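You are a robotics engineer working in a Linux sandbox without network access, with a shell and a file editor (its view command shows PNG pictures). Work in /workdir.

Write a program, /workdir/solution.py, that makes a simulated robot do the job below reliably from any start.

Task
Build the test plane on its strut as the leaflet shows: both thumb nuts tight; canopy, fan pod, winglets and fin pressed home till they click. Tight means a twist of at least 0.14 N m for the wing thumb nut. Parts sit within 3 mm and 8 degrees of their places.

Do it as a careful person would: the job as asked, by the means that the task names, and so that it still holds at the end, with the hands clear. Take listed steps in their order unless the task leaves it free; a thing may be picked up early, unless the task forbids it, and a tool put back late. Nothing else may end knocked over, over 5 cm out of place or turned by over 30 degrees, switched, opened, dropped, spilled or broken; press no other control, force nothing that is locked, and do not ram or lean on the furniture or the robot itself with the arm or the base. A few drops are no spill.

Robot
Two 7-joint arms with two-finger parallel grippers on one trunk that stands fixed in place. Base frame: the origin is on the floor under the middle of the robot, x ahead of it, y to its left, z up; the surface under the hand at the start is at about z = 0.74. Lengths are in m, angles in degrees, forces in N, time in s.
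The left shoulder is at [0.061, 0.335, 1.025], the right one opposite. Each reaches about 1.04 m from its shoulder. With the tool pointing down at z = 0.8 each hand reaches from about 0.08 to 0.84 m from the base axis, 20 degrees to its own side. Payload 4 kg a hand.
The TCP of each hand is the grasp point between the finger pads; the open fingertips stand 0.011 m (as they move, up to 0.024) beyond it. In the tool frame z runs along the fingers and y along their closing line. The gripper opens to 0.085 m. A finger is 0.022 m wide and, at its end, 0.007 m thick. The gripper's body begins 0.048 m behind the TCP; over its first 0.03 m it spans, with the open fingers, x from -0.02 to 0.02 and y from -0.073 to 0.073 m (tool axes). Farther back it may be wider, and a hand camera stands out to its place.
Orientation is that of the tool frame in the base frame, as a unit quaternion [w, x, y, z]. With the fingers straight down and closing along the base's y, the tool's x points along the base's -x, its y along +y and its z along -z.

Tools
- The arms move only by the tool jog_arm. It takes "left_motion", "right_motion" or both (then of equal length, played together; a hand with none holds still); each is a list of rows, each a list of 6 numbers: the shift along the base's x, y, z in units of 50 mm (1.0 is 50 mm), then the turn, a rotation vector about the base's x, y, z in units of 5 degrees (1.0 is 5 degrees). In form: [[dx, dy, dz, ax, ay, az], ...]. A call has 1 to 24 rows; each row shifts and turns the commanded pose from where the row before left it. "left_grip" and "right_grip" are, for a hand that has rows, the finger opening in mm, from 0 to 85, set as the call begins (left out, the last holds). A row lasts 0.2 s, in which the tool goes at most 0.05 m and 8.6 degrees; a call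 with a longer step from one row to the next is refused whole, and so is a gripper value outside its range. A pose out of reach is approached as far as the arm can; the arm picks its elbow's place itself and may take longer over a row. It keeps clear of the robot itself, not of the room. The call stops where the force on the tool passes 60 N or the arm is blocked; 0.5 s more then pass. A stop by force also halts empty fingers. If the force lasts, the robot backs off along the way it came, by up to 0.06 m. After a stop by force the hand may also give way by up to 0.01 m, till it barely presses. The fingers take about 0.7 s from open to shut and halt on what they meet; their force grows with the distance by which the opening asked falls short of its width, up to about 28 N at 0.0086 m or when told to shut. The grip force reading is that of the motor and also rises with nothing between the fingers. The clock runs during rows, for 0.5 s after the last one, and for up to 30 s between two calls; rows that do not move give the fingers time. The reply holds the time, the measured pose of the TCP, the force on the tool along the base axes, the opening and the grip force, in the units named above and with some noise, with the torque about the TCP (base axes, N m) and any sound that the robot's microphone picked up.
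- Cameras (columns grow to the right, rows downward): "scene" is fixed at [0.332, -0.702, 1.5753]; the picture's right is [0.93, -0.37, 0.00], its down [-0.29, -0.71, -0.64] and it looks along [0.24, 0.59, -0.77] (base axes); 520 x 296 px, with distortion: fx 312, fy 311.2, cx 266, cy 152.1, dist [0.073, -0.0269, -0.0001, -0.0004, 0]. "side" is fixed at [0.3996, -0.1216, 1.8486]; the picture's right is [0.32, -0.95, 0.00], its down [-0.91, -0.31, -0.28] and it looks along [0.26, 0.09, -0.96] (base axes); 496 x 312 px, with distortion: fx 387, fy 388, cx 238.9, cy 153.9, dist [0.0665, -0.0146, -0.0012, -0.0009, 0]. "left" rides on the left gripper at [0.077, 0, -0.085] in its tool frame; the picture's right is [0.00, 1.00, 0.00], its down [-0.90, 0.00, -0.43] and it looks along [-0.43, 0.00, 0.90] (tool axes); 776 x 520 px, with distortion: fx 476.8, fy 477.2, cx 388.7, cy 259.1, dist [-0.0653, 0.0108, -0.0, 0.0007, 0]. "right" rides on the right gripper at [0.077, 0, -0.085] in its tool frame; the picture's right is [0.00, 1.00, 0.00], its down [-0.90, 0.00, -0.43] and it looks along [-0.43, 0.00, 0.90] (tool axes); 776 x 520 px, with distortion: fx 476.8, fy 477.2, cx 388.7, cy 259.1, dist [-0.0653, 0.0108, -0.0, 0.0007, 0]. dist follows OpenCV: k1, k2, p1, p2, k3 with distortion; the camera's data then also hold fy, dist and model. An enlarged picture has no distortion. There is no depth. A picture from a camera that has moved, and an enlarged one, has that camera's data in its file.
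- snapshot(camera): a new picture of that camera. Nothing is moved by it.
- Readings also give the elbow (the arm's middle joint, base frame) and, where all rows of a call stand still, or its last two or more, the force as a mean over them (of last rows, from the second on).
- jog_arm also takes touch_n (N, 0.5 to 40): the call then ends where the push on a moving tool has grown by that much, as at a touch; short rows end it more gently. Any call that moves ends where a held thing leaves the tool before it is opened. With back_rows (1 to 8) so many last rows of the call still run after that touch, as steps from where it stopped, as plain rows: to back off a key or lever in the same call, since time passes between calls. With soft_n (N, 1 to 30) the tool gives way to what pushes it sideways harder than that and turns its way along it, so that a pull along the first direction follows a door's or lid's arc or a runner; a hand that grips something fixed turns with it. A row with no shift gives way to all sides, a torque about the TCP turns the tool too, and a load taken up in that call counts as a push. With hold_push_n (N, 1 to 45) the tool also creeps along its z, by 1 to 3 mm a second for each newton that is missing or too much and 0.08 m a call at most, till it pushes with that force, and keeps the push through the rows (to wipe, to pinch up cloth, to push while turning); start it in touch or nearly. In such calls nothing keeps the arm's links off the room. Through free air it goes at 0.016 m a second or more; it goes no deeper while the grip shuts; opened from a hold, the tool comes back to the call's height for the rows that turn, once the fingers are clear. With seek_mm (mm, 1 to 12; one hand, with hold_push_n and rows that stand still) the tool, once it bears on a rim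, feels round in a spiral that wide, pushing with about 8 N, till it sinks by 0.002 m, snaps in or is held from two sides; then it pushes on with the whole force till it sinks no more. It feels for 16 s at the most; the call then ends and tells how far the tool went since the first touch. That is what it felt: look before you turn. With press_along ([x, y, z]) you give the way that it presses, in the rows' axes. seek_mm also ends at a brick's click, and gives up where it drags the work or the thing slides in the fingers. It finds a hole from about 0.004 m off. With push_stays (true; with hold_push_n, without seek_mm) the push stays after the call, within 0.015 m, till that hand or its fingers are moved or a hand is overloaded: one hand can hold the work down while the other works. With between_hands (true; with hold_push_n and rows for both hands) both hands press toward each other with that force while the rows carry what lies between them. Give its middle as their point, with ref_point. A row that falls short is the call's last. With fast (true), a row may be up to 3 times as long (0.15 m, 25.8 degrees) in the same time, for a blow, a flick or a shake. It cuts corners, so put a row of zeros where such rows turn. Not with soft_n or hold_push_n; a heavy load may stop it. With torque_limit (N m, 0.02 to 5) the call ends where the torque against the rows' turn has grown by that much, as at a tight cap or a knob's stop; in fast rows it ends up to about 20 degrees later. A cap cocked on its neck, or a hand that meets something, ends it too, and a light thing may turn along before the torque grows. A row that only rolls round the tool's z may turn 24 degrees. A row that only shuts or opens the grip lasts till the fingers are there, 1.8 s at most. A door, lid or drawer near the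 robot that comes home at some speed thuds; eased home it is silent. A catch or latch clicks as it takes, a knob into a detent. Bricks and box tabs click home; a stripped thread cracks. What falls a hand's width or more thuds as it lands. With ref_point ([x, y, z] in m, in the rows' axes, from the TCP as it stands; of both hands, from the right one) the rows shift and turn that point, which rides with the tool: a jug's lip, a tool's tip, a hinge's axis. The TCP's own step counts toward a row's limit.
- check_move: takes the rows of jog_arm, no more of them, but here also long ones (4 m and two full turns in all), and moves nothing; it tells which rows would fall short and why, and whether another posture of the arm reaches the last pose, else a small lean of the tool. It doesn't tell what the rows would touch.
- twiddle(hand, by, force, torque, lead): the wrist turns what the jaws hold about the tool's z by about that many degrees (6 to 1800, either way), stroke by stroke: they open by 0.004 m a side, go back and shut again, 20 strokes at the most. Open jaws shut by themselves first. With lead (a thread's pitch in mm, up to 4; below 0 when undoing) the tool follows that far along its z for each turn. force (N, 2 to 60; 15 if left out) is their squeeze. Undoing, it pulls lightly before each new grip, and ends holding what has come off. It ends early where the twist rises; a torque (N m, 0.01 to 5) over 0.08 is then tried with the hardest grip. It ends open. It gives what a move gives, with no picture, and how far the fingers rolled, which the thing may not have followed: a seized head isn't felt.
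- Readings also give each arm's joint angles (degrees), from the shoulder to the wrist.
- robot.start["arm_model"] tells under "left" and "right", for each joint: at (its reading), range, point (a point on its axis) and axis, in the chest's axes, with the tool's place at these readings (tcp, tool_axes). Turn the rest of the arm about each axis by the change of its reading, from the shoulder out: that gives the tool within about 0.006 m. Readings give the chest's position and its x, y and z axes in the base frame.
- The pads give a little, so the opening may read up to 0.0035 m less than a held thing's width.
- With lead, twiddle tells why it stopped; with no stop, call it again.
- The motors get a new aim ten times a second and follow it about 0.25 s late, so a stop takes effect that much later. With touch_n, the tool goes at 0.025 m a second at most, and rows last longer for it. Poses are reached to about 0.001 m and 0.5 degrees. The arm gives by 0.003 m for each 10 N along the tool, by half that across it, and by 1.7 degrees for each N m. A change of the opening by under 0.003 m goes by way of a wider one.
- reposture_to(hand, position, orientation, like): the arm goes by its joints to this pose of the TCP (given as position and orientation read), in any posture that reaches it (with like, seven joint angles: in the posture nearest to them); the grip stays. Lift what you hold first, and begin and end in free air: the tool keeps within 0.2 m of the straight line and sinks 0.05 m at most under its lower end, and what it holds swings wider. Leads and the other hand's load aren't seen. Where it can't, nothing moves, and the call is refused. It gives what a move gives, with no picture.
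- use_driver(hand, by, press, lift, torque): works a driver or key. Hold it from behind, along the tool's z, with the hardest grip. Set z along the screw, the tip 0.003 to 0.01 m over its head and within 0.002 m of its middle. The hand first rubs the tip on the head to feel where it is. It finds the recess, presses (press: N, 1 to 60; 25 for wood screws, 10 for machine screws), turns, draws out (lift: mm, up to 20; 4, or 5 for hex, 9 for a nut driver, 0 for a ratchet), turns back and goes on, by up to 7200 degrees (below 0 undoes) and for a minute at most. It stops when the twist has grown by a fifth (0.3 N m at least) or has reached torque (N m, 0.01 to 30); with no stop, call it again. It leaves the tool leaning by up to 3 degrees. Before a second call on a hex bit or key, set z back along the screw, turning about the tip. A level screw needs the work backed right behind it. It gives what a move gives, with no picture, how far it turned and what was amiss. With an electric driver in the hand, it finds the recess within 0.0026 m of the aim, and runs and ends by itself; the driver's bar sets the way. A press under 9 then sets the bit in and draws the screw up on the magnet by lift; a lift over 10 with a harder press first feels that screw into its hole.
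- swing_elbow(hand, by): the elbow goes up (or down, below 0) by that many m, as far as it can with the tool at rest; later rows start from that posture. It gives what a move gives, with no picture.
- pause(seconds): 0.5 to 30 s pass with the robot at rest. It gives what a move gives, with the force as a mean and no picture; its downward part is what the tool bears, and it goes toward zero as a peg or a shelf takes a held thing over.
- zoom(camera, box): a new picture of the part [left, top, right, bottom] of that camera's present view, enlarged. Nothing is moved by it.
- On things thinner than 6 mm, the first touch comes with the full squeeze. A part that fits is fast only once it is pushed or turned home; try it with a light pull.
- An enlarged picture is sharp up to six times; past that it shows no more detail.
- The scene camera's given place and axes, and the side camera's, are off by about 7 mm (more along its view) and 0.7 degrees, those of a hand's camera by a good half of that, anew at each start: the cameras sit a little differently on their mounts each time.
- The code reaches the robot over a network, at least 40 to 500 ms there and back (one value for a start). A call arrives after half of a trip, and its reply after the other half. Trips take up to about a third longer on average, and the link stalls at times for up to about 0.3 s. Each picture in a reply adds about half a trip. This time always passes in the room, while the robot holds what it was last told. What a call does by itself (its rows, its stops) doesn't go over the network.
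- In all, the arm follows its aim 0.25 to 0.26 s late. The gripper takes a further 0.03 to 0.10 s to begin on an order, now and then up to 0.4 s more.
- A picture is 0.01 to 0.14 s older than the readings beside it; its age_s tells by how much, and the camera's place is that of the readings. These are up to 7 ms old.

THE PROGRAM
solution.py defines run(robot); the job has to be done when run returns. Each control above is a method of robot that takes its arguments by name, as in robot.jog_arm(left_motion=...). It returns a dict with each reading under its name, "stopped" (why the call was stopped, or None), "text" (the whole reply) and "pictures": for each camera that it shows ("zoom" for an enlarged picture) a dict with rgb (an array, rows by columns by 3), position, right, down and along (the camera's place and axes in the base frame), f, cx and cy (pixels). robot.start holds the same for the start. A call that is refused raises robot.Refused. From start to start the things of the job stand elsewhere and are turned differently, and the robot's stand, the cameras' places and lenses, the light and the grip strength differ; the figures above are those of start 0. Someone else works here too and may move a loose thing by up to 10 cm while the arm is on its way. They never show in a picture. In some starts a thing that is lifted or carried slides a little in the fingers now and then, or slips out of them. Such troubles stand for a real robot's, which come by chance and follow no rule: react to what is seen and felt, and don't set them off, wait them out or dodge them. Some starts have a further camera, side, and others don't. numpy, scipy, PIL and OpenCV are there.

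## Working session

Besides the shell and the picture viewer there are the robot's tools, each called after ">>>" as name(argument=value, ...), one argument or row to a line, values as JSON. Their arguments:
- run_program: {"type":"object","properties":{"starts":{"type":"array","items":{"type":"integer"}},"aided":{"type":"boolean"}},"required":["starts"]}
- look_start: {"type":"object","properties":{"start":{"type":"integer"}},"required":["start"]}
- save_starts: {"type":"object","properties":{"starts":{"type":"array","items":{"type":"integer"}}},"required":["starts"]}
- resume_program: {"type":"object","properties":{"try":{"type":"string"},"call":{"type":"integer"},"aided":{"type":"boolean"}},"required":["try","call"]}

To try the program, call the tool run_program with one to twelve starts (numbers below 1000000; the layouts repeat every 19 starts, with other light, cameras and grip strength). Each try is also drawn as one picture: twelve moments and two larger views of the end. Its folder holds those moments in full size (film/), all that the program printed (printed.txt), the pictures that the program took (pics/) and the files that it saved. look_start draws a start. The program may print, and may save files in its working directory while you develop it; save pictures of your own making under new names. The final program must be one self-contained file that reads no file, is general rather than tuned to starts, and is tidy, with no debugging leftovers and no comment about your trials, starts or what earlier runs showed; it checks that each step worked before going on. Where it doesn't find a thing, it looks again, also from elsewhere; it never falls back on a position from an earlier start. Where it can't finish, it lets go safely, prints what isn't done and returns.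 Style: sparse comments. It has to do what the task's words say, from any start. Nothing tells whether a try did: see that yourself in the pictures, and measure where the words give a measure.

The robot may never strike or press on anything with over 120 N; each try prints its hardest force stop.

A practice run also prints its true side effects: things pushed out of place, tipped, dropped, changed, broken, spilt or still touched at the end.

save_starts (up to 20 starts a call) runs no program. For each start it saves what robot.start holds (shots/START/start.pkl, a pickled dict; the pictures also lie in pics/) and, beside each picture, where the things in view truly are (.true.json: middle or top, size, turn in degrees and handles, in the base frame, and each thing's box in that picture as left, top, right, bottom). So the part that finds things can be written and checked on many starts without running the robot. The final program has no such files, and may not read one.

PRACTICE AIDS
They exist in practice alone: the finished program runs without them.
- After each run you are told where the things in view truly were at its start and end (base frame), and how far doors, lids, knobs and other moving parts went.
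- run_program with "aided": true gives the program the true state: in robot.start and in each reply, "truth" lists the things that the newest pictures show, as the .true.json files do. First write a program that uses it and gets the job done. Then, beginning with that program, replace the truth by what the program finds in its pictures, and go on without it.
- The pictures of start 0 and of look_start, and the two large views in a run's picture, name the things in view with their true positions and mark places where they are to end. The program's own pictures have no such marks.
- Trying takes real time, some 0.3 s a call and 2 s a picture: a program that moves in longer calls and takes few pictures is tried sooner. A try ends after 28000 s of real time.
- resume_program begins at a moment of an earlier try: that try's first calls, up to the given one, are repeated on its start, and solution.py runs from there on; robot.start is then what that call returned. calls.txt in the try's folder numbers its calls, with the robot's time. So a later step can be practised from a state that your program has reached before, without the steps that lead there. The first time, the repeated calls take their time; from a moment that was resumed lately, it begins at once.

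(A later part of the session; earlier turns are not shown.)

```bash
cd /workdir && cat src/g_build.py
```

```text
# ---------------------------------------------------------------- the job

NUT_WIDTH, TIGHT, MOST_TRIES = 19.7, 0.2, 24


class Builder:
    def __init__(self, robot):
        self.ear = Ear()
        self.hands = [Hand(robot, side, robot.start, self.ear) for side in ("left", "right")]
        self.places, self.scene, self.planner = leaflet(), None, None
        self.wide_views, self.tight = [], set()

    # Looking

    def use(self, hand):
        for other in self.hands:
            if other is not hand and norm(other.aim[:3, 3] - other.home[:3, 3]) > 0.02:
                other.travel([other.home])
        return hand

    def nearer_first(self, point):
        return sorted(self.hands, key=lambda hand: norm(point - hand.shoulder))

    def look(self, target, distance, yaw, lean, hands=None, radius=None):
        """A picture of the target from the side `yaw`, or None if no hand gets there."""
        for hand in hands or self.nearer_first(target):
            T = hand.viewpoint(target, distance, yaw, lean)
            if T is None:
                continue
            way = steps([T, hand.overhead(T)])
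            if self.planner and self.planner.space(None).gap(way, gripper(85), 0, 0.01) < 4 * MM:
                continue
            try:
                self.use(hand).travel([T], grip=85)
            except Trouble:
                continue
            if radius:
                return hand.picture(target, radius)
            view = hand.picture()
            view.known = self.scene.things() if self.scene else []
            self.wide_views.append(view)
            return view
        return None

    def overviews(self, plane):
        for along, x in ((-0.43, 0.42), (-0.27, 0.5), (-0.3, 0.77), (0.27, 0.77), (0.29, 0.48)):
            yield np.r_[x, plane[1, 3] + along, TABLE_Z], 0.42, 0, 20

    def survey(self):
        for hand in sorted(self.hands, key=lambda hand: abs(hand.at[1, 3] - hand.shoulder[1])):
            hand.reposture(hand.viewpoint(np.r_[0.62, 0.8 * hand.shoulder[1], TABLE_Z], 0.5, 0, 25.4))
            self.wide_views.append(hand.picture())
        plane = find_fuselage(self.wide_views)
        for y in (0, 0.5, -0.5):
            if plane is None:
                self.look(np.r_[0.62, y, TABLE_Z], 0.42, 0, 20)
                plane = find_fuselage(self.wide_views)
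        if plane is None:
            raise Trouble("the fuselage is not to be seen")
        fits, overviews = [], list(self.overviews(plane))
        for hand in self.hands[::-1]:
            for overview in [o for o in overviews if self.nearer_first(o[0])[0] is hand]:
                self.look(*overview)
            for aside in (0, 25, -25):
                for yaw, distance in ((-125, 0.3), (-45, 0.19), (45, 0.3), (125, 0.19)):
                    self.look(plane[:3, 3], distance, heading(plane[:3, 3] - hand.shoulder) + yaw + aside, 0, [hand])
                fit = calibrate([view for view in self.wide_views if view.mount is hand.mount], plane)
                if fit.score > 0.45:
                    break
            fits.append(fit)
        if min(fit.score for fit in fits) < 0.3:
            raise Trouble("the cameras' pictures do not fit the fuselage")
        plane = shifted(fits[0].T, (fits[1].T - fits[0].T)[:3, 3] / 2)
        for hand, fit in zip(self.hands[::-1], fits):
            hand.offset = (fit.T - plane)[:3, 3] * [1, 1, 0]
            hand.aim = shifted(hand.aim, -hand.offset)
            for view in self.wide_views:
                if view.mount is hand.mount:
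                    view.stated = shifted(view.stated, -hand.offset)
        scene = self.scene = Scene(plane, self.places, self.wide_views)
        scene.find_rack(self.wide_views)
        for part in scene.parts[::-1]:
            scene.find_racked(part, self.wide_views)
        for part in scene.parts:
            if part.kind in ASKEW:
                scene.recognise(part, self.wide_views)
        scene.map_floor()
        self.planner = Planner(scene, self.hands)

    def lookouts(self, near):
        plane = self.scene.plane
        if near is not None:
            for yaw in (0, 90, -90):
                yield np.r_[near[:2], TABLE_Z], 0.3, yaw, 15 * (not yaw)
        yield from self.overviews(plane)
        for yaw, along in itertools.product((180, 90, -90, 0), (-0.15, 0.1)):
            yield apply(plane, [along, 0, -DECK_HEIGHT]), 0.3, yaw, -15
        for x, along in itertools.product((0.36, 0.92), (-0.45, -0.15, 0.15, 0.4)):
            yield np.r_[x, plane[1, 3] + along, TABLE_Z], 0.36, 0, 20

    def search(self, part):
        """Looks for a lost part where it was last, then everywhere."""
        scene, views, rays, tried, near = self.scene, [], [], [], part.last_seen
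        place = self.planner.place_for(part)
        if near is not None and norm((scene.seat(place)[:3, 3] - near)[:2]) < 0.05 and place is self.next_task()[1]:
            self.finish(part, place)
        for view in filter(None, (self.look(*lookout) for lookout in self.lookouts(near) if part.T is None)):
            views.append(view)
            if scene.rack is None:
                scene.find_rack(views)
            scene.find_racked(part, views)
            if part.T is None and part.kind in PROPPED and not part.fell and len(views) > 1:
                scene.recognise(part, views[-4:])
            latest = scene.rays(part, view)
            islands = [point for _, point in scene.islands(part, {view: view.uncovered(scene.things([part]))})]
            for point in scene.sightings(part, latest, rays)[:3] + islands[:2]:
                if part.T is None and sum(norm(point - other) < 0.015 for other in tried) < 2:
                    tried.append(point)
                    self.examine(part, point, views)
            rays += latest
        part.sought = part.T is None
        scene.map_floor()

    def examine(self, part, point, views):
        """Takes close views of what may be the part."""
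        views = best_views(views, part.shape, pose(point - part.shape.middle), self.scene.things([part]), 3)
        lying, loose = self.scene.guesses(part, point, views)
        score, T = max(lying + loose, key=lambda guess: guess[0], default=(0, None))
        if score > 0.4:
            part.T = T
            views = itertools.islice(self.close_views(part, EY, -5, 0.5), 4)
            views = list(itertools.islice((view for view in views if self.scene.rays(part, view)), 2))
            part.T = None
            if len(views) > 1:
                self.scene.identify(part, point, views)

    def close_views(self, part, side, lean, share=0.7):
        """Enlarged views of the part, first from one side of it and the opposite one, then from others."""
        others, taken = self.scene.things([part]), []
        for more, yaw in itertools.product((0, 15), (0, 180, 25, 155, -25, 205, 60, 120, -60, 240)):
            outlook = part.centre, 0.2 + 0.6 * part.shape.radius, heading(side) + yaw, lean + more
            for hand in self.nearer_first(part.centre):
                T = hand.viewpoint(*outlook)
                if T is None:
                    continue
                lens = hand.lens
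                lens.stated = T @ CAMERA_IN_TOOL
                open_ = self.scene.floor.gap_under(np.linspace(part.centre, lens.T[:3, 3], 30)[8:]) > 0.012
                new = all(angle(lens.T[:3, 2], view.T[:3, 2]) > 25 for view in taken)
                if open_ and new and shown_share(lens, part.shape, part.T, others) > share:
                    view = self.look(*outlook, [hand], part.shape.radius + 0.01)
                    if view:
                        taken.append(view)
                        yield view
                        break

    def study(self, part):
        """Sees from its flanks which end of the canopy slopes more, or how a wing or tailplane leans."""
        scene, canopy, views = self.scene, part.kind == "canopy", []
        for view in self.close_views(part, part.T[:3, int(canopy)], -25 if canopy else -5):
            views.append(view)
            if canopy or len(views) > 1:
                best, other = scene.either_end(part, part.T, views, [6, 4, 3] * (not canopy) + [2, 1.5, 1, 0.7])
                if best.score < 0.3:
                    part.lose(part.centre)
                    raise Trouble(f"the {part.kind} has moved")
                if best.score > other.score + 0.08 / len(views) or not canopy:
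                    scene.settle(part, best.T, views)
                    part.studied = True
                    return

    def find_top(self, part):
        """Sees by its label which way up a fallen brick is."""
        for view in self.close_views(part, part.T[:3, 2] + 0.01 * EX, -25 * (abs(part.T[2, 2]) < 0.7)):
            for T, other in itertools.permutations(part.T @ twin for twin in twins(part.kind)):
                label = find_edges(view, LABELS[part.kind], T, 0.7 * MM, self.scene.things([part]))
                if label and len(label.at) > 10 and unit(view.T[:3, 3] - part.centre) @ T[:3, 2] > 0.5:
                    part.T, part.studied = T if label.strength.mean() > 0.4 else other, True
                    return

    # Handling

    def leave(self, hand, way):
        """Opens the fingers and withdraws them."""
        hand.grip(max(way.opening, hand.opening + 7))
        shift = (hand.at - way.poses[0])[:3, 3]
        hand.follow([(hand.within_reach(shifted(T, shift)), 20 * MM) for T in way.poses[1:]])

    def pick(self, part, move):
        """Takes the part; gives the poses by which it is to be lifted."""
        hand, (way, out), planned, grasp = self.use(move.hand), move.pick, part.T, move.grasp
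        hand.travel(way.poses[-1:], grip=way.opening)
        if not self.scene.check(part, hand.picture(part.centre, part.shape.radius + 0.02)):
            part.lose(part.centre)
            raise Trouble(f"the {part.kind} has moved")
        distance, turning = apart(planned, part.T)
        if distance > 4 * MM or turning > 5:
            raise Trouble(f"the {part.kind} lies otherwise than planned")
        goal, *poses = [hand.within_reach(part.T @ inv(planned) @ T, 3 * MM) for T in way.poses]
        gap = self.scene.floor.gap_under(apply(goal, gripper(round(grasp.width)).corners))
        flat = apply(part.T, part.shape.corners)[:, 2].max() < TABLE_Z + 11 * MM
        goal = shifted(goal, EZ * np.clip((0.4 - 0.8 * flat) * MM - gap, -2 * MM * flat, 2 * MM))
        near = shifted(goal, 5 * MM * unit((poses[0] - goal)[:3, 3]))
        if hand.follow([(T, 8 * MM) for T in poses[-2::-1] + [near]], rest=0, touch_n=4):
            if hand.line(goal, 2.5 * MM, rest=0, touch_n=4):
                hand.home_in(goal, 1.1 * MM)
        reached = apart(hand.at, goal)[0] < 3 * MM
        if reached:
            hand.shut()
        widths = [grasp.width + 3 * (not grasp.square)]
        widths += [pinch.width for pinch in PINCHES[part.kind] if move.offset is None]
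        wedge = 6 * (part.kind in PLATES and grasp.width > 5)
        if not reached or not max(1.5, min(widths) - 3.5 - 1.5 * wedge) < hand.opening < widths[0] + 3 + wedge:
            hand.failed.append(goal)
            part.missed = not part.missed
            hand.grip(way.opening)
            hand.follow([(T, 20 * MM) for T in poses])
            part.lose(part.centre)
            raise Trouble(f"the fingers missed the {part.kind}")
        part.missed, shift = False, (hand.at - out.poses[0])[:3, 3]
        return [hand.within_reach(pose(T[:3, 3] + shift, hand.aim[:3, :3]), 3 * MM) for T in out.poses[1:]]

    def in_hand(self, hand, part, view, margin=0.25):
        """The held part's pose in the tool frame. It counts as slid if that fits the view better by the margin."""
        axes, closing, T = np.kron(np.eye(2), hand.at[:3, :3]), hand.at[:3, 1], hand.at @ part.hold
        slack = axes * [1.5e-3, 5e-4, 2e-4, 0.004, 0.05 if part.kind in PROPPED else 0.01, 0.004]
        starts = [shifted(T, closing * y * MM) for y in (0, 1, -1)]
        edge_on = part.kind in PLATES and hand.opening < 8
        if part.kind in PLATES and not edge_on:
            # Held by its edges, a plate settles along their wedge and turns in its own plane.
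            wedge = T[:3, 2] - closing * (closing @ T[:3, 2])
            starts += [shifted(T, wedge * along * MM) for along in (3, -3, -6, -9, -12)]
            slack = np.c_[slack, np.r_[wedge, 0, 0, 0] * 1.5e-3, np.r_[0, 0, 0, T[:3, 1]] * 0.05]
        firm = max((fit_edges([view], part.shape, start, slack, [2.5, 1.5, 1, 0.7, 0.5]) for start in starts),
                   key=lambda fit: fit.score - 10 * apart(fit.T, T)[0])
        T = shifted(T, closing * (closing @ (firm.T - T)[:3, 3]))
        starts = [shifted(T, -EZ * drop * MM) for drop in (0, 4, 8)]
        starts += [turned(T, turn(closing, a), hand.at[:3, 3]) for a in (10, -10, 20, -20) if not edge_on]
        slack = np.c_[axes * [5e-4, 5e-4, 5e-4, 0.006, 0.006 if edge_on else 0.1, 0.006], 3e-3 * np.eye(6)[2]]
        slid = max((fit_edges([view], part.shape, start, slack, [4, 3, 2, 1.5, 1, 0.7, 0.5]) for start in starts),
                   key=lambda fit: fit.score * min(fit.count, 40))
        return inv(hand.at) @ (slid if slid.score > max(firm.score + margin, 0.7) and slid.count >= 25 else firm).T

    def lower(self, part, move):
        """Sets the held part down at the move's goal."""
        hand, goal = move.hand, move.goal @ inv(part.hold)
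        if hand.line(shifted(goal, 6 * MM * EZ), 5 * MM, rest=0, touch_n=2):
            hand.line(shifted(goal, -2 * MM * EZ), 1.5 * MM, touch_n=1.5)
        hand.check_load()
        self.leave(hand, move.put[0])
        self.scene.settle(part, move.landing, [], part.depth)
        view = hand.picture(part.centre, part.shape.radius + 0.03)
        if not (move.grasp.square and apart(move.goal, move.landing)[1] < 30 and self.scene.check(part, view)):
            studied, before = part.studied, part.T
            part.lose(part.centre)
            if not part.fell and part.kind in ASKEW and angle(before[:3, 2], EZ) < 30:
                self.scene.recognise(part, [view])
            if studied and part.kind == "canopy" and part.T is not None:
                part.T = min(part.T, part.shape.end_for_end(part.T), key=lambda T: apart(T, before)[1])
                part.studied = True

    def set_down(self, part, move):
        if move.grasp.square:
            view = move.hand.picture(apply(move.hand.at @ part.hold, part.shape.middle), part.shape.radius + 0.02)
            part.hold = self.in_hand(move.hand, part, view)
        part.depth = 0.0
        self.lower(part, move)

    def aim_at(self, part, place, move, margin):
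        """Measures the held part against its place; gives the pose of the tool that seats it, and the way up."""
        hand, scene = move.hand, self.scene
        between = (apply(hand.at @ part.hold, part.shape.middle) + scene.seat(place)[:3, 3]) / 2
        view = hand.picture(between, max(part.shape.radius, 0.04) + 0.02)
        hold = self.in_hand(hand, part, view, margin)
        base = scene.aligned(place, view, [(part.shape, hand.at @ hold)])
        seat = shifted(base @ place.T, place.short * EZ) @ move.offset
        return seat @ inv(hold), seat[:3, 2]

    def insert(self, part, place, move):
        """Brings the held part into its place and pushes it home."""
        hand, travel = move.hand, place.depth - place.short
        for attempt, margin in enumerate((0.25 - 0.15 * part.fell, 0.03, 1, 0.03)):
            goal, up = self.aim_at(part, place, move, margin)
            for feel in (False, True):
                hand.line(shifted(goal, (travel + 2.5 * MM) * up), 10 * MM, rest=0, touch_n=8)
                hand.check_load()
                hand.line(shifted(goal, -2 * MM * up * (not place.short)), 2.5 * MM, touch_n=4)
                hand.check_load()
                touch = (hand.at - goal)[:3, 3] @ up
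                if feel and touch > (2 * MM if place.clicks else 0.3 * travel) and not self.clicked():
                    hand.push(-up, 8, seek_mm=2.5)
                    hand.check_load()
                height, aside = (hand.at - goal)[:3, 3] @ up, norm(cross((hand.at - goal)[:3, 3], up))
                if self.clicked() or (height < max(0.6 * travel, touch - 0.5 * travel) and aside < 5 * MM):
                    if hand.force @ up < -2:
                        hand.push(-up, 2)
                    self.push_till_click(hand, -up, (10, 16) if place.clicks else (8,) * int(height > 1.5 * MM))
                    sunk = feel or (hand.at - goal)[:3, 3] @ up < 0.3 * travel
                    if self.clicked() or (attempt and feel if place.clicks else sunk):
                        return
            hand.line(hand.within_reach(shifted(goal, (travel + 15 * MM) * EZ), 3 * MM), 10 * MM, touch_n=12)
            hand.check_load()
        raise Trouble(f"the {part.kind} does not go into its place")

    def mount(self, part, place, move):
        self.ear.clicks = min(self.ear.clicks, self.scene.catches())
        self.insert(part, place, move)
        self.leave(move.hand, move.put[0])
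        if not self.finish(part, place, heading(move.offset[:3, 0]), move.hand):
            part.balked = part.fell and part.kind in ASKEW
            raise Trouble(f"the {part.kind} is not home")

    def clicked(self):
        return self.ear.clicks > self.scene.catches()

    def push_till_click(self, hand, direction, forces):
        start = hand.at
        for force in forces:
            if not self.clicked() and (hand.at - start)[:3, 3] @ direction < 0.012:
                hand.push(direction, force)

    def over(self, point, opening):
        """The hand that gets its fingertips to the point with the least lean, and its pose."""
        options = []
        for hand, tilt in itertools.product(self.hands, np.arange(0, 25, 0.5)):
            arm = point - hand.shoulder
            R = turn(unit(cross(arm, EZ)), tilt) @ turn(EZ, heading(arm)) @ UPRIGHT
            T = pose(point - tip_beyond(opening) * MM * R[:, 2], R)
            options.append((hand.strain(T) + tilt, hand, T))
        return min(options, key=lambda option: option[0])[1:]

    def press(self, part, place):
        """Presses on the part with the fingertips until there is a click."""
        hand, T = self.over(apply(part.T, np.array(place.press) * MM), 1)
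        self.use(hand).travel([hand.within_reach(shifted(T, 12 * MM * EZ), 3 * MM)], grip=1)
        if not hand.line(shifted(T, -4 * MM * EZ), 2 * MM, touch_n=2):
            self.push_till_click(hand, -EZ, (10, 18, 26))
        hand.line(hand.within_reach(shifted(hand.at, 0.05 * EZ)))

    def finish(self, part, place, spin=0, hand=None):
        """Makes sure that a part that was let go at its place is home; tells whether it is."""
        T = shifted(self.scene.seat(place), EZ * place.short * (part.kind == "thumb nut")) @ pose(R=turn(EZ, spin))
        home = (place.clicks and self.clicked()) or self.sits(part, place, T, hand)
        if place.clicks:
            if not self.clicked() and part.T is not None:
                self.press(part, place)
            home = self.clicked()
            if home:
                self.scene.settle(part, T, [], place.depth)
            elif part.T is not None:
                self.sits(part, place, T)
        if home:
            self.scene.fill(place, part)
            for hand in self.hands:
                hand.failed = []
        return home

    def recheck(self):
        """After a catch has popped, presses the part home again or counts it as not mounted."""
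        scene = self.scene
        for place, part in list(scene.filled.items()):
            if place.clicks and self.ear.clicks < scene.catches():
                if self.sits(part, place, scene.seat(place)):
                    self.press(part, place)
                else:
                    scene.empty(place)
        self.ear.clicks = max(self.ear.clicks, scene.catches())

    def sits(self, part, place, T, hand=None):
        """Measures the part against its base, first from where the hand is; tells whether it is at T."""
        self.scene.settle(part, T, [], place.depth)
        plate, best = part.kind in PLATES, None
        first = [hand.picture(part.centre, max(part.shape.radius, 0.04) + 0.02)] if hand and not plate else []
        for view in itertools.chain(first, itertools.islice(self.close_views(part, T[:3, 1], -25 * plate, 0.3), 2)):
            found = self.scene.in_place(part, place, view)
            best = found if found is not None else best
            if found is not None and apart(found, T)[0] < 2.2 * MM and angle(found[:3, 2], T[:3, 2]) < 6:
                part.T = found
                return True
        part.T = best
        if best is None:
            part.lose(T[:3, 3])
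        return False

    def shift(self, part, place, move):
        hand = move.hand
        way_out = self.pick(part, move)
        start, hold = part.T, inv(hand.at) @ part.T
        if move.grasp.square:
            hold = turned(hold, swing(hold[:3, :3] @ move.grasp.T[:3, 1], EY), np.zeros(3))
            hold = shifted(hold, -EY * (hold @ move.grasp.T)[1, 3])
        part.T, part.hold = None, hold
        try:
            try:
                hand.carry(move.put[1].poses[:0:-1], way_out)
                if move.offset is None:
                    self.set_down(part, move)
                else:
                    self.mount(part, place, move)
            except Dropped:
                raise
            except Trouble:
                hand.failed.append(move.put[0].poses[0])
                if hand.load:
                    hand.carry(move.pick[1].poses[:0:-1])
                    self.lower(part, Move(hand, move.grasp, move.pick, start, move.pick, 0))
                raise
        except Trouble as trouble:
            if hand.load:
                if not isinstance(trouble, Dropped):
                    self.let_go(hand)
                part.lose(hand.at[:3, 3])
                part.fell, hand.load = True, 0
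            raise

    def drag(self, part, move):
        hand, (way,), (out,) = self.use(move.hand), move.pick, move.put
        part.lose(apply(move.goal, part.shape.middle))
        hand.travel(way.poses[-1:], grip=1)
        hand.failed.append(way.poses[0])
        if hand.follow([(T, 8 * MM) for T in way.poses[-2::-1]], touch_n=4) or apart(hand.at, way.poses[0])[0] < 4 * MM:
            stroke = (out.poses[0] - way.poses[0])[:3, 3]
            if apply(way.poses[0], gripper(0).corners)[:, 2].min() < TABLE_Z + 4 * MM:
                hand.line(shifted(hand.aim, stroke), 5 * MM, touch_n=6)
            else:
                hand.push(-EZ, 3)
                hand.line(shifted(hand.aim, stroke), 5 * MM, hold_push_n=3, press_along=[0, 0, -1])
            hand.aim = hand.at
            way = out
        shift = (hand.at - way.poses[0])[:3, 3]
        hand.follow([(hand.within_reach(shifted(T, shift)), 10 * MM) for T in way.poses[1:]], touch_n=10)

    def let_go(self, hand):
        """Lowers what the hand holds until it touches, and leaves it there."""
        hand.line(shifted(hand.aim, EZ * (TABLE_Z - hand.aim[2, 3])), 10 * MM, touch_n=2)
        hand.grip(hand.opening + 12)
        hand.line(hand.overhead(hand.at))

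    def tighten(self, place):
        nut, seat = self.scene.filled[place], self.scene.seat(place)
        height = max((nut.T - seat)[2, 3], 0)
        hand, T = self.over(seat[:3, 3] + (5.5 * MM + height) * EZ, NUT_WIDTH)
        low = shifted(T, -height * EZ)
        wide, light, tight = NUT_WIDTH + 6.5, NUT_WIDTH - 3.5, False
        back = low @ pose(R=turn(EZ, -90))
        self.use(hand).travel([hand.within_reach(shifted(back, 0.035 * EZ))], grip=wide + 4)
        if not hand.line(shifted(back, height * EZ), 5 * MM, touch_n=4):
            hand.line(hand.within_reach(shifted(back, 0.06 * EZ)))
            raise Trouble("the fingers do not get round the thumb nut")
        for stroke in range(30):
            hand.home_in(shifted(back, height * EZ), 0.9 * MM)
            if not hand.roll(180, light, torque_limit=0.06) or stroke > 14:
                hand.grip(wide)
                hand.line(shifted(low, height * EZ))
                tight = hand.twist(TIGHT)
            height = max(height - THREAD_PITCH / 2, 0)
            if tight:
                break
            hand.roll(-90 - (heading((inv(low) @ hand.aim)[:3, 0]) + 135) % 360 + 135, wide)
        hand.line(hand.within_reach(shifted(hand.at, 0.06 * EZ)))
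        if not (self.sits(nut, place, seat, hand) and tight):
            if nut.T is None:
                self.scene.empty(place)
            raise Trouble("a thumb nut does not get tight")
        self.tight.add(place)

    def step(self, place):
        """One move towards filling the place."""
        scene = self.scene
        parts = [p for p in scene.parts if p.kind == place.kind and not p.mounted]
        for part in scene.parts:
            if part.T is None and (not part.sought or part is parts[0] and all(p.T is None for p in parts)):
                self.search(part)
        if place in scene.filled:
            return
        part = next((p for p in parts if p.T is not None), None)
        if part is None:
            raise Trouble(f"the {place.kind} is not to be found")
        doubtful = part.kind == "canopy" or (part.kind in LABELS and part.fell)
        if not part.studied and (doubtful or part.kind in PROPPED):
            (self.find_top if part.kind in LABELS else self.study)(part)
        # A part whose attitude is in doubt is first put where it can be seen better.
        unsure = doubtful and not part.studied
        balked, part.balked = part.balked and not part.depth and part.T[2, 3] > TABLE_Z + 0.05, False
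        relay = (unsure or balked) and self.planner.relay(part, place)
        choice = (part, relay) if relay or unsure else self.planner.choose(place)
        if not choice or not choice[1]:
            part.lose(part.centre)
            raise Trouble(f"no way to take the {place.kind}")
        if choice[1].grasp:
            self.shift(choice[0], place, choice[1])
        else:
            self.drag(*choice)

    def next_task(self):
        nuts = [place for place in self.scene.places if place.kind == "thumb nut"]
        for place in self.scene.places:
            if place not in self.scene.filled:
                return self.step, place
            for nut in nuts[::-1] if place is nuts[-1] else ():
                if nut not in self.tight:
                    return self.tighten, nut
        return None

    def inspect(self):
        """Looks over the finished plane; gives a new task if a part has gone from it."""
        view = self.look(self.scene.plane[:3, 3], 0.38, 0, 0)
        for place, part in list(self.scene.filled.items()) if view else ():
            if place.clicks or part.kind == "aerial":
                alike, area = likeness([(view, view.uncovered([]))], part.shape, part.T, False)
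                if area > 100 * MM ** 2 and alike < 0.15:
                    self.scene.empty(place)
                    part.lose(part.centre)
        return self.next_task()

    def build(self):
        tries = collections.Counter()
        while task := self.next_task() or self.inspect():
            tries[task] += 1
            if tries[task] > MOST_TRIES:
                raise Trouble(f"the {task[1].kind} does not get done")
            for action in functools.partial(*task), self.recheck:
                try:
                    action()
                except Trouble as trouble:
                    print("Trying again:", trouble)

    def withdraw(self):
        for hand in self.hands:
            try:
                if hand.load:
                    self.let_go(hand)
                if hand.at[2, 3] < TRAVEL_Z + 0.05:
                    hand.travel([hand.home])
            except Trouble as trouble:
                print("Not withdrawn:", trouble)

    def not_done(self):
        filled = self.scene.filled if self.scene else ()
        loose = [place for place in self.places if place.kind == "thumb nut" and place not in self.tight]
        return ([f"{place.kind} not mounted" for place in self.places if place not in filled]
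                + ["thumb nut not tight"] * len(loose))


def run(robot):
    builder = Builder(robot)
    try:
        builder.survey()
        builder.build()
    except Exception as error:
        print(f"Giving up: {error!r}")
    builder.withdraw()
    print("Not done: " + ", ".join(builder.not_done()) if builder.not_done() else "The test plane is built.")
```

```bash
cd /workdir && cat src/e_scene.py
```

```text
# ------------------------------------------------------------------- scene

ON_TABLE = np.array([5e-3, 5e-3, 2e-4, 1e-5, 1e-5, 0.15])
IN_RACK = np.array([1e-3, 1e-3, 2e-4, 0.01, 0.01, 0.01])
ANY_WAY = np.array([5e-3, 5e-3, 8e-3, 0.2, 0.2, 0.1])
FALLEN = np.repeat([5e-3, 0.2], 3)
PROPPED = {"wing", "tailplane"}
ROUND, PLATES = {"thumb nut", "aerial"}, {"winglet", "fin"}
TWO_ENDED = {"servo", "canopy", "wing", "tailplane", "fan pod"}
RACK_SLOTS = [(kind, pose([0, y * MM, z * MM]))
              for kind, y, z in (("fin", 0, 4.8), ("winglet", -44.5, 11), ("winglet", -88, 11), ("aerial", -130, 8))]
RACK_DEPTH, KIT_RADIUS = 14 * MM, 0.62


class Part:
    """`T` is None while it is lost or in a hand; `views` show it where it is; `depth` is how far it is in a slot."""

    def __init__(self, kind):
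        self.kind, self.shape = kind, SHAPES[kind]
        self.mounted = self.fell = self.missed = self.balked = False
        self.hold, self.doubts = None, 0
        self.lose(None)

    @property
    def centre(self):
        return apply(self.T, self.shape.middle)

    @property
    def on_edge(self):
        return self.kind in PROPPED and abs(self.T[2, 2]) < 0.7

    @property
    def stances(self):
        if self.kind in ROUND:
            return {round(up[2], 1): np.r_[norm(up[:2]), 0, up[2]] for up in self.shape.stances}.values()
        return self.shape.stances

    def lose(self, near):
        self.T, self.views, self.last_seen, self.depth = None, [], near, 0.0
        self.studied = self.sought = False


@functools.cache
def twins(kind):
    """The turns about its length after which a part has the same outline."""
    step = {"nose weight": 90, "battery": 180, "receiver": 180, "tailplane": 180}.get(kind, 360)
    return [turned(pose(), turn(EX, a), SHAPES[kind].middle) for a in range(0, 360, step)]


def turning(kind, A, B):
    """By how much the part's outline differs in attitude between two poses."""
    return angle(A[:3, 2], B[:3, 2]) if kind in ROUND else min(apart(A, B @ twin)[1] for twin in twins(kind))


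def shown_share(view, shape, T, others):
    points = apply(T, shape.skin[::len(shape.skin) // 40 + 1])
    return 1 - view.hidden(points, others).mean()


def best_views(views, shape, T, others, most=4):
    merits = [shown_share(v, shape, T, others) ** 2 * np.sqrt(v.f[0] / norm(T[:3, 3] - v.T[:3, 3])) for v in views]
    return [views[i] for i in np.argsort(merits)[::-1][:most] if merits[i] > 2]


def sweep(view, free, shape, colours, point):
    """The upright pose that agrees best with a patch of colour, after its score."""
    guesses = [onto_blob(view, free, shape, shape.resting(EZ, yaw, point), colours, point)
               for yaw in np.arange(0, 360, 6 if shape.radius > 0.1 else 15)]
    return max(((likeness([(view, free)], shape, T)[0], T) for T in guesses), key=lambda guess: guess[0])


def attitudes(step):
    """Turns that cover all ways of lying."""
    tilts = np.arange(0, 181, 30)
    return [turn(EZ, yaw) @ turn(EX, tilt) @ turn(EZ, spin) for tilt in tilts for yaw in range(0, 360, step)
            for spin in np.linspace(0, 360, [1, 8, 12, 12, 12, 8, 1][tilt // 30], endpoint=False)]


def pod_rolled(T, views, others):
    """The fan pod rolled about its tube to where its foot accounts for the most edges."""
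    shape = SHAPES["fan pod"]
    starts = [T @ turned(pose(), turn(EX, a), 31 * MM * EZ) for a in range(10, 360, 10)]
    starts = [T] + [start for start in starts if apply(start, shape.corners)[:, 2].min() > TABLE_Z - 3 * MM]
    fits = [fit_edges(views, shape, start, np.repeat([1e-3, 0.1], 3), [2, 1.5, 1, 0.7], others) for start in starts]
    best = max(fits, key=lambda fit: fit.count * (fit.score - 0.55))
    return T if best is fits[0] else best.T


def find_fuselage(views):
    sights = [(view, view.uncovered([])) for view in views]
    level = TABLE_Z + DECK_HEIGHT
    trays = [point for sight in sights for area, point in blobs(*sight, ["wood"], level, False) if 2e-3 < area < 5e-3]
    guesses = [pose(point, turn(EZ, yaw)) @ pose(-TRAY_X * MM * EX) for point in trays for yaw in range(0, 360, 6)]
    scores = [likeness(sights, FUSELAGE, T, False)[0] for T in guesses]
    return guesses[np.argmax(scores)] if max(scores, default=0) > 0.55 else None


def calibrate(views, T):
    """Fits the fuselage and the mount of the camera that took the views."""
    mount, best = views[0].mount, None
    for shift in [0 * EX] + [s * 6 * MM * axis for axis in (EX, EY, EZ) for s in (1, -1)]:
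        mount[:] = pose(shift)
        fit = fit_edges(views, FUSELAGE, T, [5e-3, 5e-3, 3e-4, 1e-5, 1e-5, 0.02],
                        [16, 13, 10, 8, 6, 5, 4, 3, 2, 1.5, 1, 1], mount_slack=np.repeat([4e-3, 8e-3], 3))
        if best is None or fit.score > best[0].score:
            best = fit, mount.copy()
        if fit.score > 0.53:
            break
    mount[:] = best[1]
    return best[0]


class Floor:
    """Where bare mat was seen, and how high the unknown things beside it may be."""
    CELL, CORNER, SIZE = 4 * MM, np.array([0.1, -1.1]), (290, 600)

    def __init__(self, views, known):
        cells = np.moveaxis(np.indices(self.SIZE), 0, -1) * self.CELL + self.CORNER
        self.points = np.dstack([cells, np.full(self.SIZE, TABLE_Z)])
        self.bare, taken = np.zeros((2,) + self.SIZE, bool)
        for view in views:
            pixels = view.project(self.points)
            seen = view.inside(pixels) & (norm(self.points - view.T[:3, 3]) < 0.9)
            x, y = pixels[seen].round().astype(int).T
            mat = view.colours == CODE["mat"]
            light = view.tones(0.7)[..., 0]
            sure = mat & (light > np.median(light[mat]) - 0.35) if mat.any() else mat
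            self.bare[seen] |= cv2.erode(sure.astype(np.uint8), np.ones((3, 3)))[y, x] > 0
            taken[seen] |= (view.uncovered(view.known + known) & ~mat)[y, x]
        taken = cv2.morphologyEx((taken & ~self.bare).astype(np.uint8), cv2.MORPH_OPEN, np.ones((2, 2))) > 0
        self.raise_over(taken)

    def raise_over(self, taken):
        # A wide thing may rise as steeply as the leaflet does; past the mat's ends there may be a wall.
        depth = np.cumsum(taken, 0)
        depth -= np.maximum.accumulate(depth * self.bare, 0)
        wide = cv2.morphologyEx(taken.astype(np.uint8), cv2.MORPH_OPEN, np.ones((7, 7)))
        height = np.maximum(taken * 18 * MM, wide * np.sqrt(3) * self.CELL * (depth - 1.5))
        height *= np.cumsum(self.bare, 0) > 0
        height[:, self.bare.sum(0) < 10] = 1
        self.top = TABLE_Z + cv2.dilate(height, np.ones((3, 3)))

    def cell(self, points):
        index = np.clip(np.round((points[..., :2] - self.CORNER) / self.CELL), 0, np.array(self.SIZE) - 1).astype(int)
        return index[..., 0], index[..., 1]

    def on_mat(self, point):
        i, j = self.cell(point)
        return self.bare[i - 8:i + 9, j - 8:j + 9].any()

    def gap_under(self, points):
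        return (points[:, 2] - self.top[self.cell(points)]).min()

    def room(self, things):
        """For each cell, the distance to the nearest that is not bare mat."""
        bare = (self.bare & (self.top <= TABLE_Z)).astype(np.uint8)
        for shape, T in things:
            for solid in shape.solids:
                corners = np.c_[self.cell(apply(T, solid.corners))[::-1]].astype(np.int32)
                cv2.fillConvexPoly(bare, cv2.convexHull(corners), 0)
        return cv2.distanceTransform(bare, cv2.DIST_L2, 5) * self.CELL


class Scene:
    """What is known of the fuselage, the rack, the parts and the mat around them."""

    def __init__(self, plane, places, wide_views=()):
        self.plane, self.rack, self.places, self.filled = plane, None, places, {}
        kinds = ["wing", "tailplane", "canopy", "battery", "fan pod", "servo", "servo", "receiver", "nose weight",
                 "thumb nut", "thumb nut"] + [kind for kind, _ in RACK_SLOTS]
        self.parts = [Part(kind) for kind in kinds]
        self.wide_views, self.floor = wide_views, None

    def things(self, but=()):
        fixed = [(FUSELAGE, self.plane)] + [(RACK, self.rack)] * (self.rack is not None)
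        return fixed + [(p.shape, p.T) for p in self.parts if p.T is not None and p not in but]

    def base(self, place):
        """The shape and pose of the thing that carries the place."""
        if place.base is None:
            return FUSELAGE, self.plane
        part = self.filled.get(place.base)
        return SHAPES[place.base.kind], self.seat(place.base) if part is None else part.T

    def seat(self, place):
        return self.base(place)[1] @ place.T

    def planned(self, before=None):
        """The parts still to be mounted, in their places."""
        places = itertools.takewhile(lambda place: place is not before, self.places)
        return [(SHAPES[place.kind], self.seat(place)) for place in places if place not in self.filled]

    def settle(self, part, T, views, depth=0.0):
        part.T, part.views, part.depth = T, list(views), depth
        for view in self.wide_views:
            view.known.append((part.shape, T))

    def map_floor(self):
        self.floor = Floor(self.wide_views, self.things())

    def fill(self, place, part):
        part.mounted, self.filled[place] = True, part

    def catches(self):
        return sum(place.clicks for place in self.filled)

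    def empty(self, place):
        if place in self.filled:
            self.filled.pop(place).mounted = False

    def find_rack(self, views):
        others = self.things()
        for view in views:
            free = view.uncovered(others)
            for area, point in blobs(view, free, ["dark", "red", "navy"], TABLE_Z + 17 * MM):
                if not 0.0095 < area < 0.02 or norm(point - self.plane[:3, 3]) > KIT_RADIUS:
                    continue
                score, T = sweep(view, free, RACK, ["dark"], point)
                if score < 0.5:
                    continue
                seen = best_views(views, RACK, T, others)
                T = fit_edges(seen, RACK, T, ON_TABLE, [10, 6, 4], others).T
                fits = [fit_edges(seen, RACK, start @ pose(EY * along * MM), ON_TABLE, [5, 3, 2, 1.5], others)
                        for start in (T, RACK.end_for_end(T)) for along in range(-24, 25, 8)]
                sights = [(v, v.uncovered(others)) for v in seen]
                plates = [(SHAPES[kind], slot) for kind, slot in RACK_SLOTS if kind in PLATES]
                fit = max(fits, key=lambda fit: 2 * fit.score + sum(
                    likeness(sights, shape, fit.T @ slot, False)[0] for shape, slot in plates))
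                if fit.score > 0.35:
                    self.rack = fit.T
                    return

    def find_racked(self, part, views):
        """Looks for the part in the slots of its kind that no other part fills."""
        others = self.things([part])
        for T in [self.rack @ slot for kind, slot in RACK_SLOTS if kind == part.kind and self.rack is not None]:
            seen = best_views(views, part.shape, T, others)
            fit = fit_edges(seen, part.shape, T, IN_RACK, [2, 1.5, 1], others)
            covers = [thing for thing in others if thing[0] is not RACK]
            alike = likeness([(v, v.uncovered(covers)) for v in seen], part.shape, T, False)[0]
            vacant = all(norm(P[:3, 3] - T[:3, 3]) > 0.02 for shape, P in others if shape is part.shape)
            if alike > 0.55 and fit.score > 0.32 and vacant:
                return self.settle(part, T, views, RACK_DEPTH)

    def refit(self, part, T, views, reaches):
        others = self.things([part])
        if part.kind in PROPPED and not part.depth:
            fit = fit_edges(views, part.shape, T, ANY_WAY, reaches, others)
            if angle(fit.T[:3, 2], EZ) > 6 or fit.T[2, 3] > TABLE_Z + 5 * MM:
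                return fit
            T, reaches = part.shape.landed(fit.T, EZ), reaches[-4:]
        slack = (IN_RACK if part.depth else ON_TABLE) * np.r_[[1] * 5, part.kind not in ROUND or T[2, 2] ** 2 < 0.9]
        return fit_edges(views, part.shape, T, slack, reaches, others)

    def either_end(self, part, T, views, reaches):
        """The fits from the pose and from its half turn, the better first."""
        fit = self.refit(part, T, views, reaches)
        if part.kind not in TWO_ENDED or abs(fit.T[2, 2]) < 0.7:
            return fit, fit
        other = self.refit(part, part.shape.end_for_end(fit.T), views, reaches)
        return (fit, other) if fit.score >= other.score else (other, fit)

    def check(self, part, view):
        """Refines the part's pose from a close view; tells whether it is still there."""
        others = self.things([part])
        if shown_share(view, part.shape, part.T, others) < 0.3:
            return True
        earlier = best_views(part.views, part.shape, part.T, others, 2) if part.kind in PROPPED else []
        fit = self.refit(part, part.T, [view] + earlier, [3, 2, 1.5, 1, 0.7])
        free = view.uncovered([thing for thing in others if not (part.depth and thing[0] in (RACK, FUSELAGE))])
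        alike, area = likeness([(view, free)], part.shape, fit.T, not part.depth)
        least = (0.35 if part.kind in PROPPED else 0.55) * 0.8 ** part.doubts
        if area > 60 * MM ** 2 and (alike < 0.5 or fit.score < least):
            part.doubts += 1
            return False
        self.settle(part, fit.T, part.views + [view], part.depth)
        return True

    def aligned(self, place, view, others, but=()):
        """The pose of the place's base as this view shows it."""
        shape, T = self.base(place)
        mounted = [(p.shape, p.T) for p in self.parts if p.mounted and p not in but and p.shape is not shape]
        if place.base is None:
            return fit_edges([view], joined([(shape, T)] + mounted, T), T, [1e-3, 1e-3, 1e-4, 1e-5, 1e-5, 1e-3],
                             [2, 1.5, 1, 0.7], others).T
        return fit_edges([view], shape, T, [1e-3, 1e-3, 2e-4, 1e-5, 1e-5, 4e-3], [2.5, 1.5, 1, 0.7], others + mounted).T

    def in_place(self, part, place, view):
        """The part's pose in or just over its place, measured against the base; None if it is not to be seen there."""
        seen = self.aligned(place, view, [(part.shape, part.T)], [part]) @ inv(self.base(place)[1])
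        others = [(shape, seen @ P) for shape, P in self.things([part])]
        slack = [6e-4, 6e-4, 1e-3, 0.02, 0.02, 0.01 * (part.kind not in ROUND)]
        fits = [fit_edges([view], part.shape, shifted(seen @ part.T, lift * MM * EZ), slack, [2, 1.5, 1, 0.7], others)
                for lift in (0, 3, 6, 9)]
        fit = max(fits, key=lambda fit: fit.score + 0.12 * (fit is fits[0]))
        alike = likeness([(view, view.uncovered([]))], part.shape, fit.T, False)[0]
        if part.shape.colour == "yellow":
            # An empty wooden pocket has the outline of its brick and nearly its colour.
            free = view.uncovered([(p.shape, p.T) for p in self.parts if p.mounted])
            drawn, colours, free = view.patch(part.shape, fit.T, free)[:3]
            inner = colours[(drawn != BLANK) & free]
            if np.sum(inner == CODE["yellow"]) <= 0.3 * np.sum(inner == CODE["wood"]):
                return None
        return inv(seen) @ fit.T if 2 * fit.score + alike > 2.05 and fit.count > 15 else None

    def islands(self, part, free):
        """Patches of the part's colours with mat around them, in the views' free pixels; the likeliest first."""
        shape = part.shape
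        found = [(abs(np.log(area / shape.size)), view, point) for view in free
                 for area, point in blobs(view, free[view], {s.colour for s in shape.solids}, TABLE_Z + 12 * MM)
                 if 0.25 < area / shape.size < 2.5 and norm(point - self.plane[:3, 3]) < KIT_RADIUS]
        return [island[1:] for island in sorted(found, key=lambda island: island[0])]

    def recognise(self, part, views):
        """Looks for the part, upright on the mat, among the patches of colour that nothing else accounts for."""
        shape, others = part.shape, self.things([part])
        colours = {s.colour for s in shape.solids}
        free = {view: view.uncovered(others) for view in views}
        best, tried = (0, None), []
        for view, point in self.islands(part, free):
            if sum(norm(point - p) < 0.02 for p in tried) > 1 or best[0] > 1.4:
                continue
            tried.append(point)
            score, T = sweep(view, free[view], shape, colours, point)
            if score > 0.4:
                seen = best_views(views, shape, T, others)
                reaches = [12, 9, 6, 4, 3, 2, 1.5, 1] if part.kind in PROPPED else [4, 3, 2, 1.5, 1]
                fit = self.either_end(part, T, seen, reaches)[0]
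                alike = likeness([(v, free[v]) for v in seen], shape, fit.T)[0]
                merit = alike + fit.score
                best = max(best, (merit if alike > 0.6 else min(merit, 1), fit.T), key=lambda rated: rated[0])
        if best[0] > 1:
            self.settle(part, best[1], views)
        elif best[0] > 0.7 and part.last_seen is None:
            part.last_seen = best[1][:3, 3]

    def sights(self, part, views, level):
        """The views with their pixels in which nothing else can hide the part at that level, or be taken for it."""
        kin = set().union(*(group for group in KIN if part.shape.colour in group))
        covers = [(piece, T) for shape, T in self.things([part]) for piece in shape.pieces
                  if piece.colour in kin or apply(T, piece.corners)[:, 2].max() > level]
        return [(view, view.uncovered(covers)) for view in views]

    def rays(self, part, view):
        """The rays to the table through unexplained patches of the part's colour, with their relative sizes."""
        eye, shape = view.T[:3, 3], part.shape
        return [(eye, point - eye, area / shape.size) for level in (TABLE_Z, np.inf)
                for area, point in blobs(*self.sights(part, [view], level)[0], [shape.colour], TABLE_Z, False)
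                if 0.12 < area / shape.size < 5]

    def sightings(self, part, rays, earlier):
        """Points where the rays meet earlier ones, or mat that used to be bare, the likeliest first."""
        shape, found, points = part.shape, [], []
        for (a, u, size_a), (b, v, size_b) in itertools.product(rays, earlier):
            if norm(a - b) > 0.04 and angle(u, v) > 12:
                s, t = np.linalg.lstsq(np.c_[u, -v], b - a, rcond=None)[0]
                point, miss = (a + s * u + b + t * v) / 2, norm(a + s * u - b - t * v) / (0.3 * shape.radius + 2 * MM)
                if miss < 1 and TABLE_Z - 5 * MM < point[2] < 0.89 and self.floor.on_mat(point):
                    found.append((miss + np.abs(np.log([size_a * s * s, size_b * t * t])).sum(), point))
        for eye, way, size in rays:
            point = eye + way * (1 + 8 * MM / way[2])
            if self.floor.bare[self.floor.cell(point)] and size > 0.25:
                found.append((2 + 2 * abs(np.log(size)), point))
        for _, point in sorted(found, key=lambda pair: pair[0]):
            if all(norm(point - other) > 0.6 * shape.radius for other in points):
                points.append(point)
        return points

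    def guesses(self, part, point, views):
        """The poses at the point that agree best with the views, after their scores: lying, and in any attitude."""
        shape, step = part.shape, 10 if part.shape.radius > 0.06 else 20
        centre = np.vstack([piece.skin for piece in shape.pieces if piece.colour == shape.colour]).mean(0)
        sights = self.sights(part, [view.coarse(point, shape.radius / 25) for view in views], point[2])
        play = 4 * MM + 0.3 * shape.radius
        lying = [shape.resting(up, yaw, point) for up in part.stances for yaw in range(0, 360, step // 2)]
        lying = [shifted(T, (point - apply(T, centre)) * [1, 1, 0]) for T in lying]
        lying = [T for T in lying if abs(apply(T, centre)[2] - point[2]) < play + 2 * MM]
        loose = [pose(point - R @ centre, R) for R in attitudes(step)]
        depths = [TABLE_Z - apply(T, shape.corners)[:, 2].min() for T in loose]
        loose = [shifted(T, EZ * max(depth, 0)) for T, depth in zip(loose, depths) if depth < play]
        found = [], []
        for poses, best in zip((lying, loose), found):
            rated = [(likeness(sights, shape, T, False)[0], T) for T in poses]
            for score, T in sorted(rated, key=lambda guess: -guess[0])[:150]:
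                if len(best) < 12 and all(turning(part.kind, T, other) > 25 for _, other in best):
                    best.append((score, T))
        return found

    def identify(self, part, point, views):
        """Settles how the part lies near the point from two close views, if a pose fits them."""
        shape, others, fits = part.shape, self.things([part]), []
        seen = self.sightings(part, *(self.rays(part, view) for view in views))
        point = next((other for other in seen if norm(other - point) < 0.025 + shape.radius / 2), point)
        sights = self.sights(part, [view.coarse(point, shape.radius / 50) for view in views], point[2])
        reaches = [max(shape.radius / MM * share, 2) for share in (0.25, 0.2, 0.14, 0.1, 0.06, 0.03)] + [1.5, 1, 0.7]
        props = np.vstack([apply(T, other.skin) for other, T in others])

        def attempt(T, lying, least=0.45):
            if likeness(sights, shape, T, False)[0] > least:
                fit = fit_edges(views, shape, T, ON_TABLE if lying else FALLEN, reaches, others)
                if max(shown_share(view, shape, fit.T, others) for view in views) < 0.3:
                    return
                sunk = max(TABLE_Z - 1.5 * MM - apply(fit.T, shape.corners)[:, 2].min(), 0)
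                propped = part.kind == "fan pod" or shape.distance(apply(inv(fit.T), props)) < 4 * MM
                merit = fit.score + likeness(sights, shape, fit.T, False)[0] - 50 * sunk
                fits.append((merit - (0 if lying else 0.06 if propped else 0.2), fit))

        def best():
            return max(fits, key=lambda rated: rated[0])

        for guesses, lying in zip(self.guesses(part, point, views), (True, False)):
            for _, T in guesses:
                attempt(T, lying, 0.2)
        merit = 0
        while fits and best()[0] > max(merit + 0.04, 0.7):
            merit, fit = best()
            nudges = [turn(axis, degrees) for degrees in (20, -20) for axis in np.eye(3)]
            for R in [*Rotation.create_group("O").as_matrix(), *nudges]:
                attempt(fit.T @ turned(pose(), R, shape.middle), False)
            T = best()[1].T
            for up in [max(shape.stances, key=lambda up: up @ T[2, :3]), *part.stances]:
                attempt(shape.landed(T, up), True)
        if merit > (1.15 if part.sought else 1.35) and best()[1].score > 0.55:
            T = max((best()[1].T @ twin for twin in twins(part.kind)), key=lambda T: T[2, 2])
            if part.kind in ROUND:
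                T = T @ pose(R=turn(EZ, heading(T[2, :3])))
            self.settle(part, pod_rolled(T, views, others) if part.kind == "fan pod" else T, views)
```

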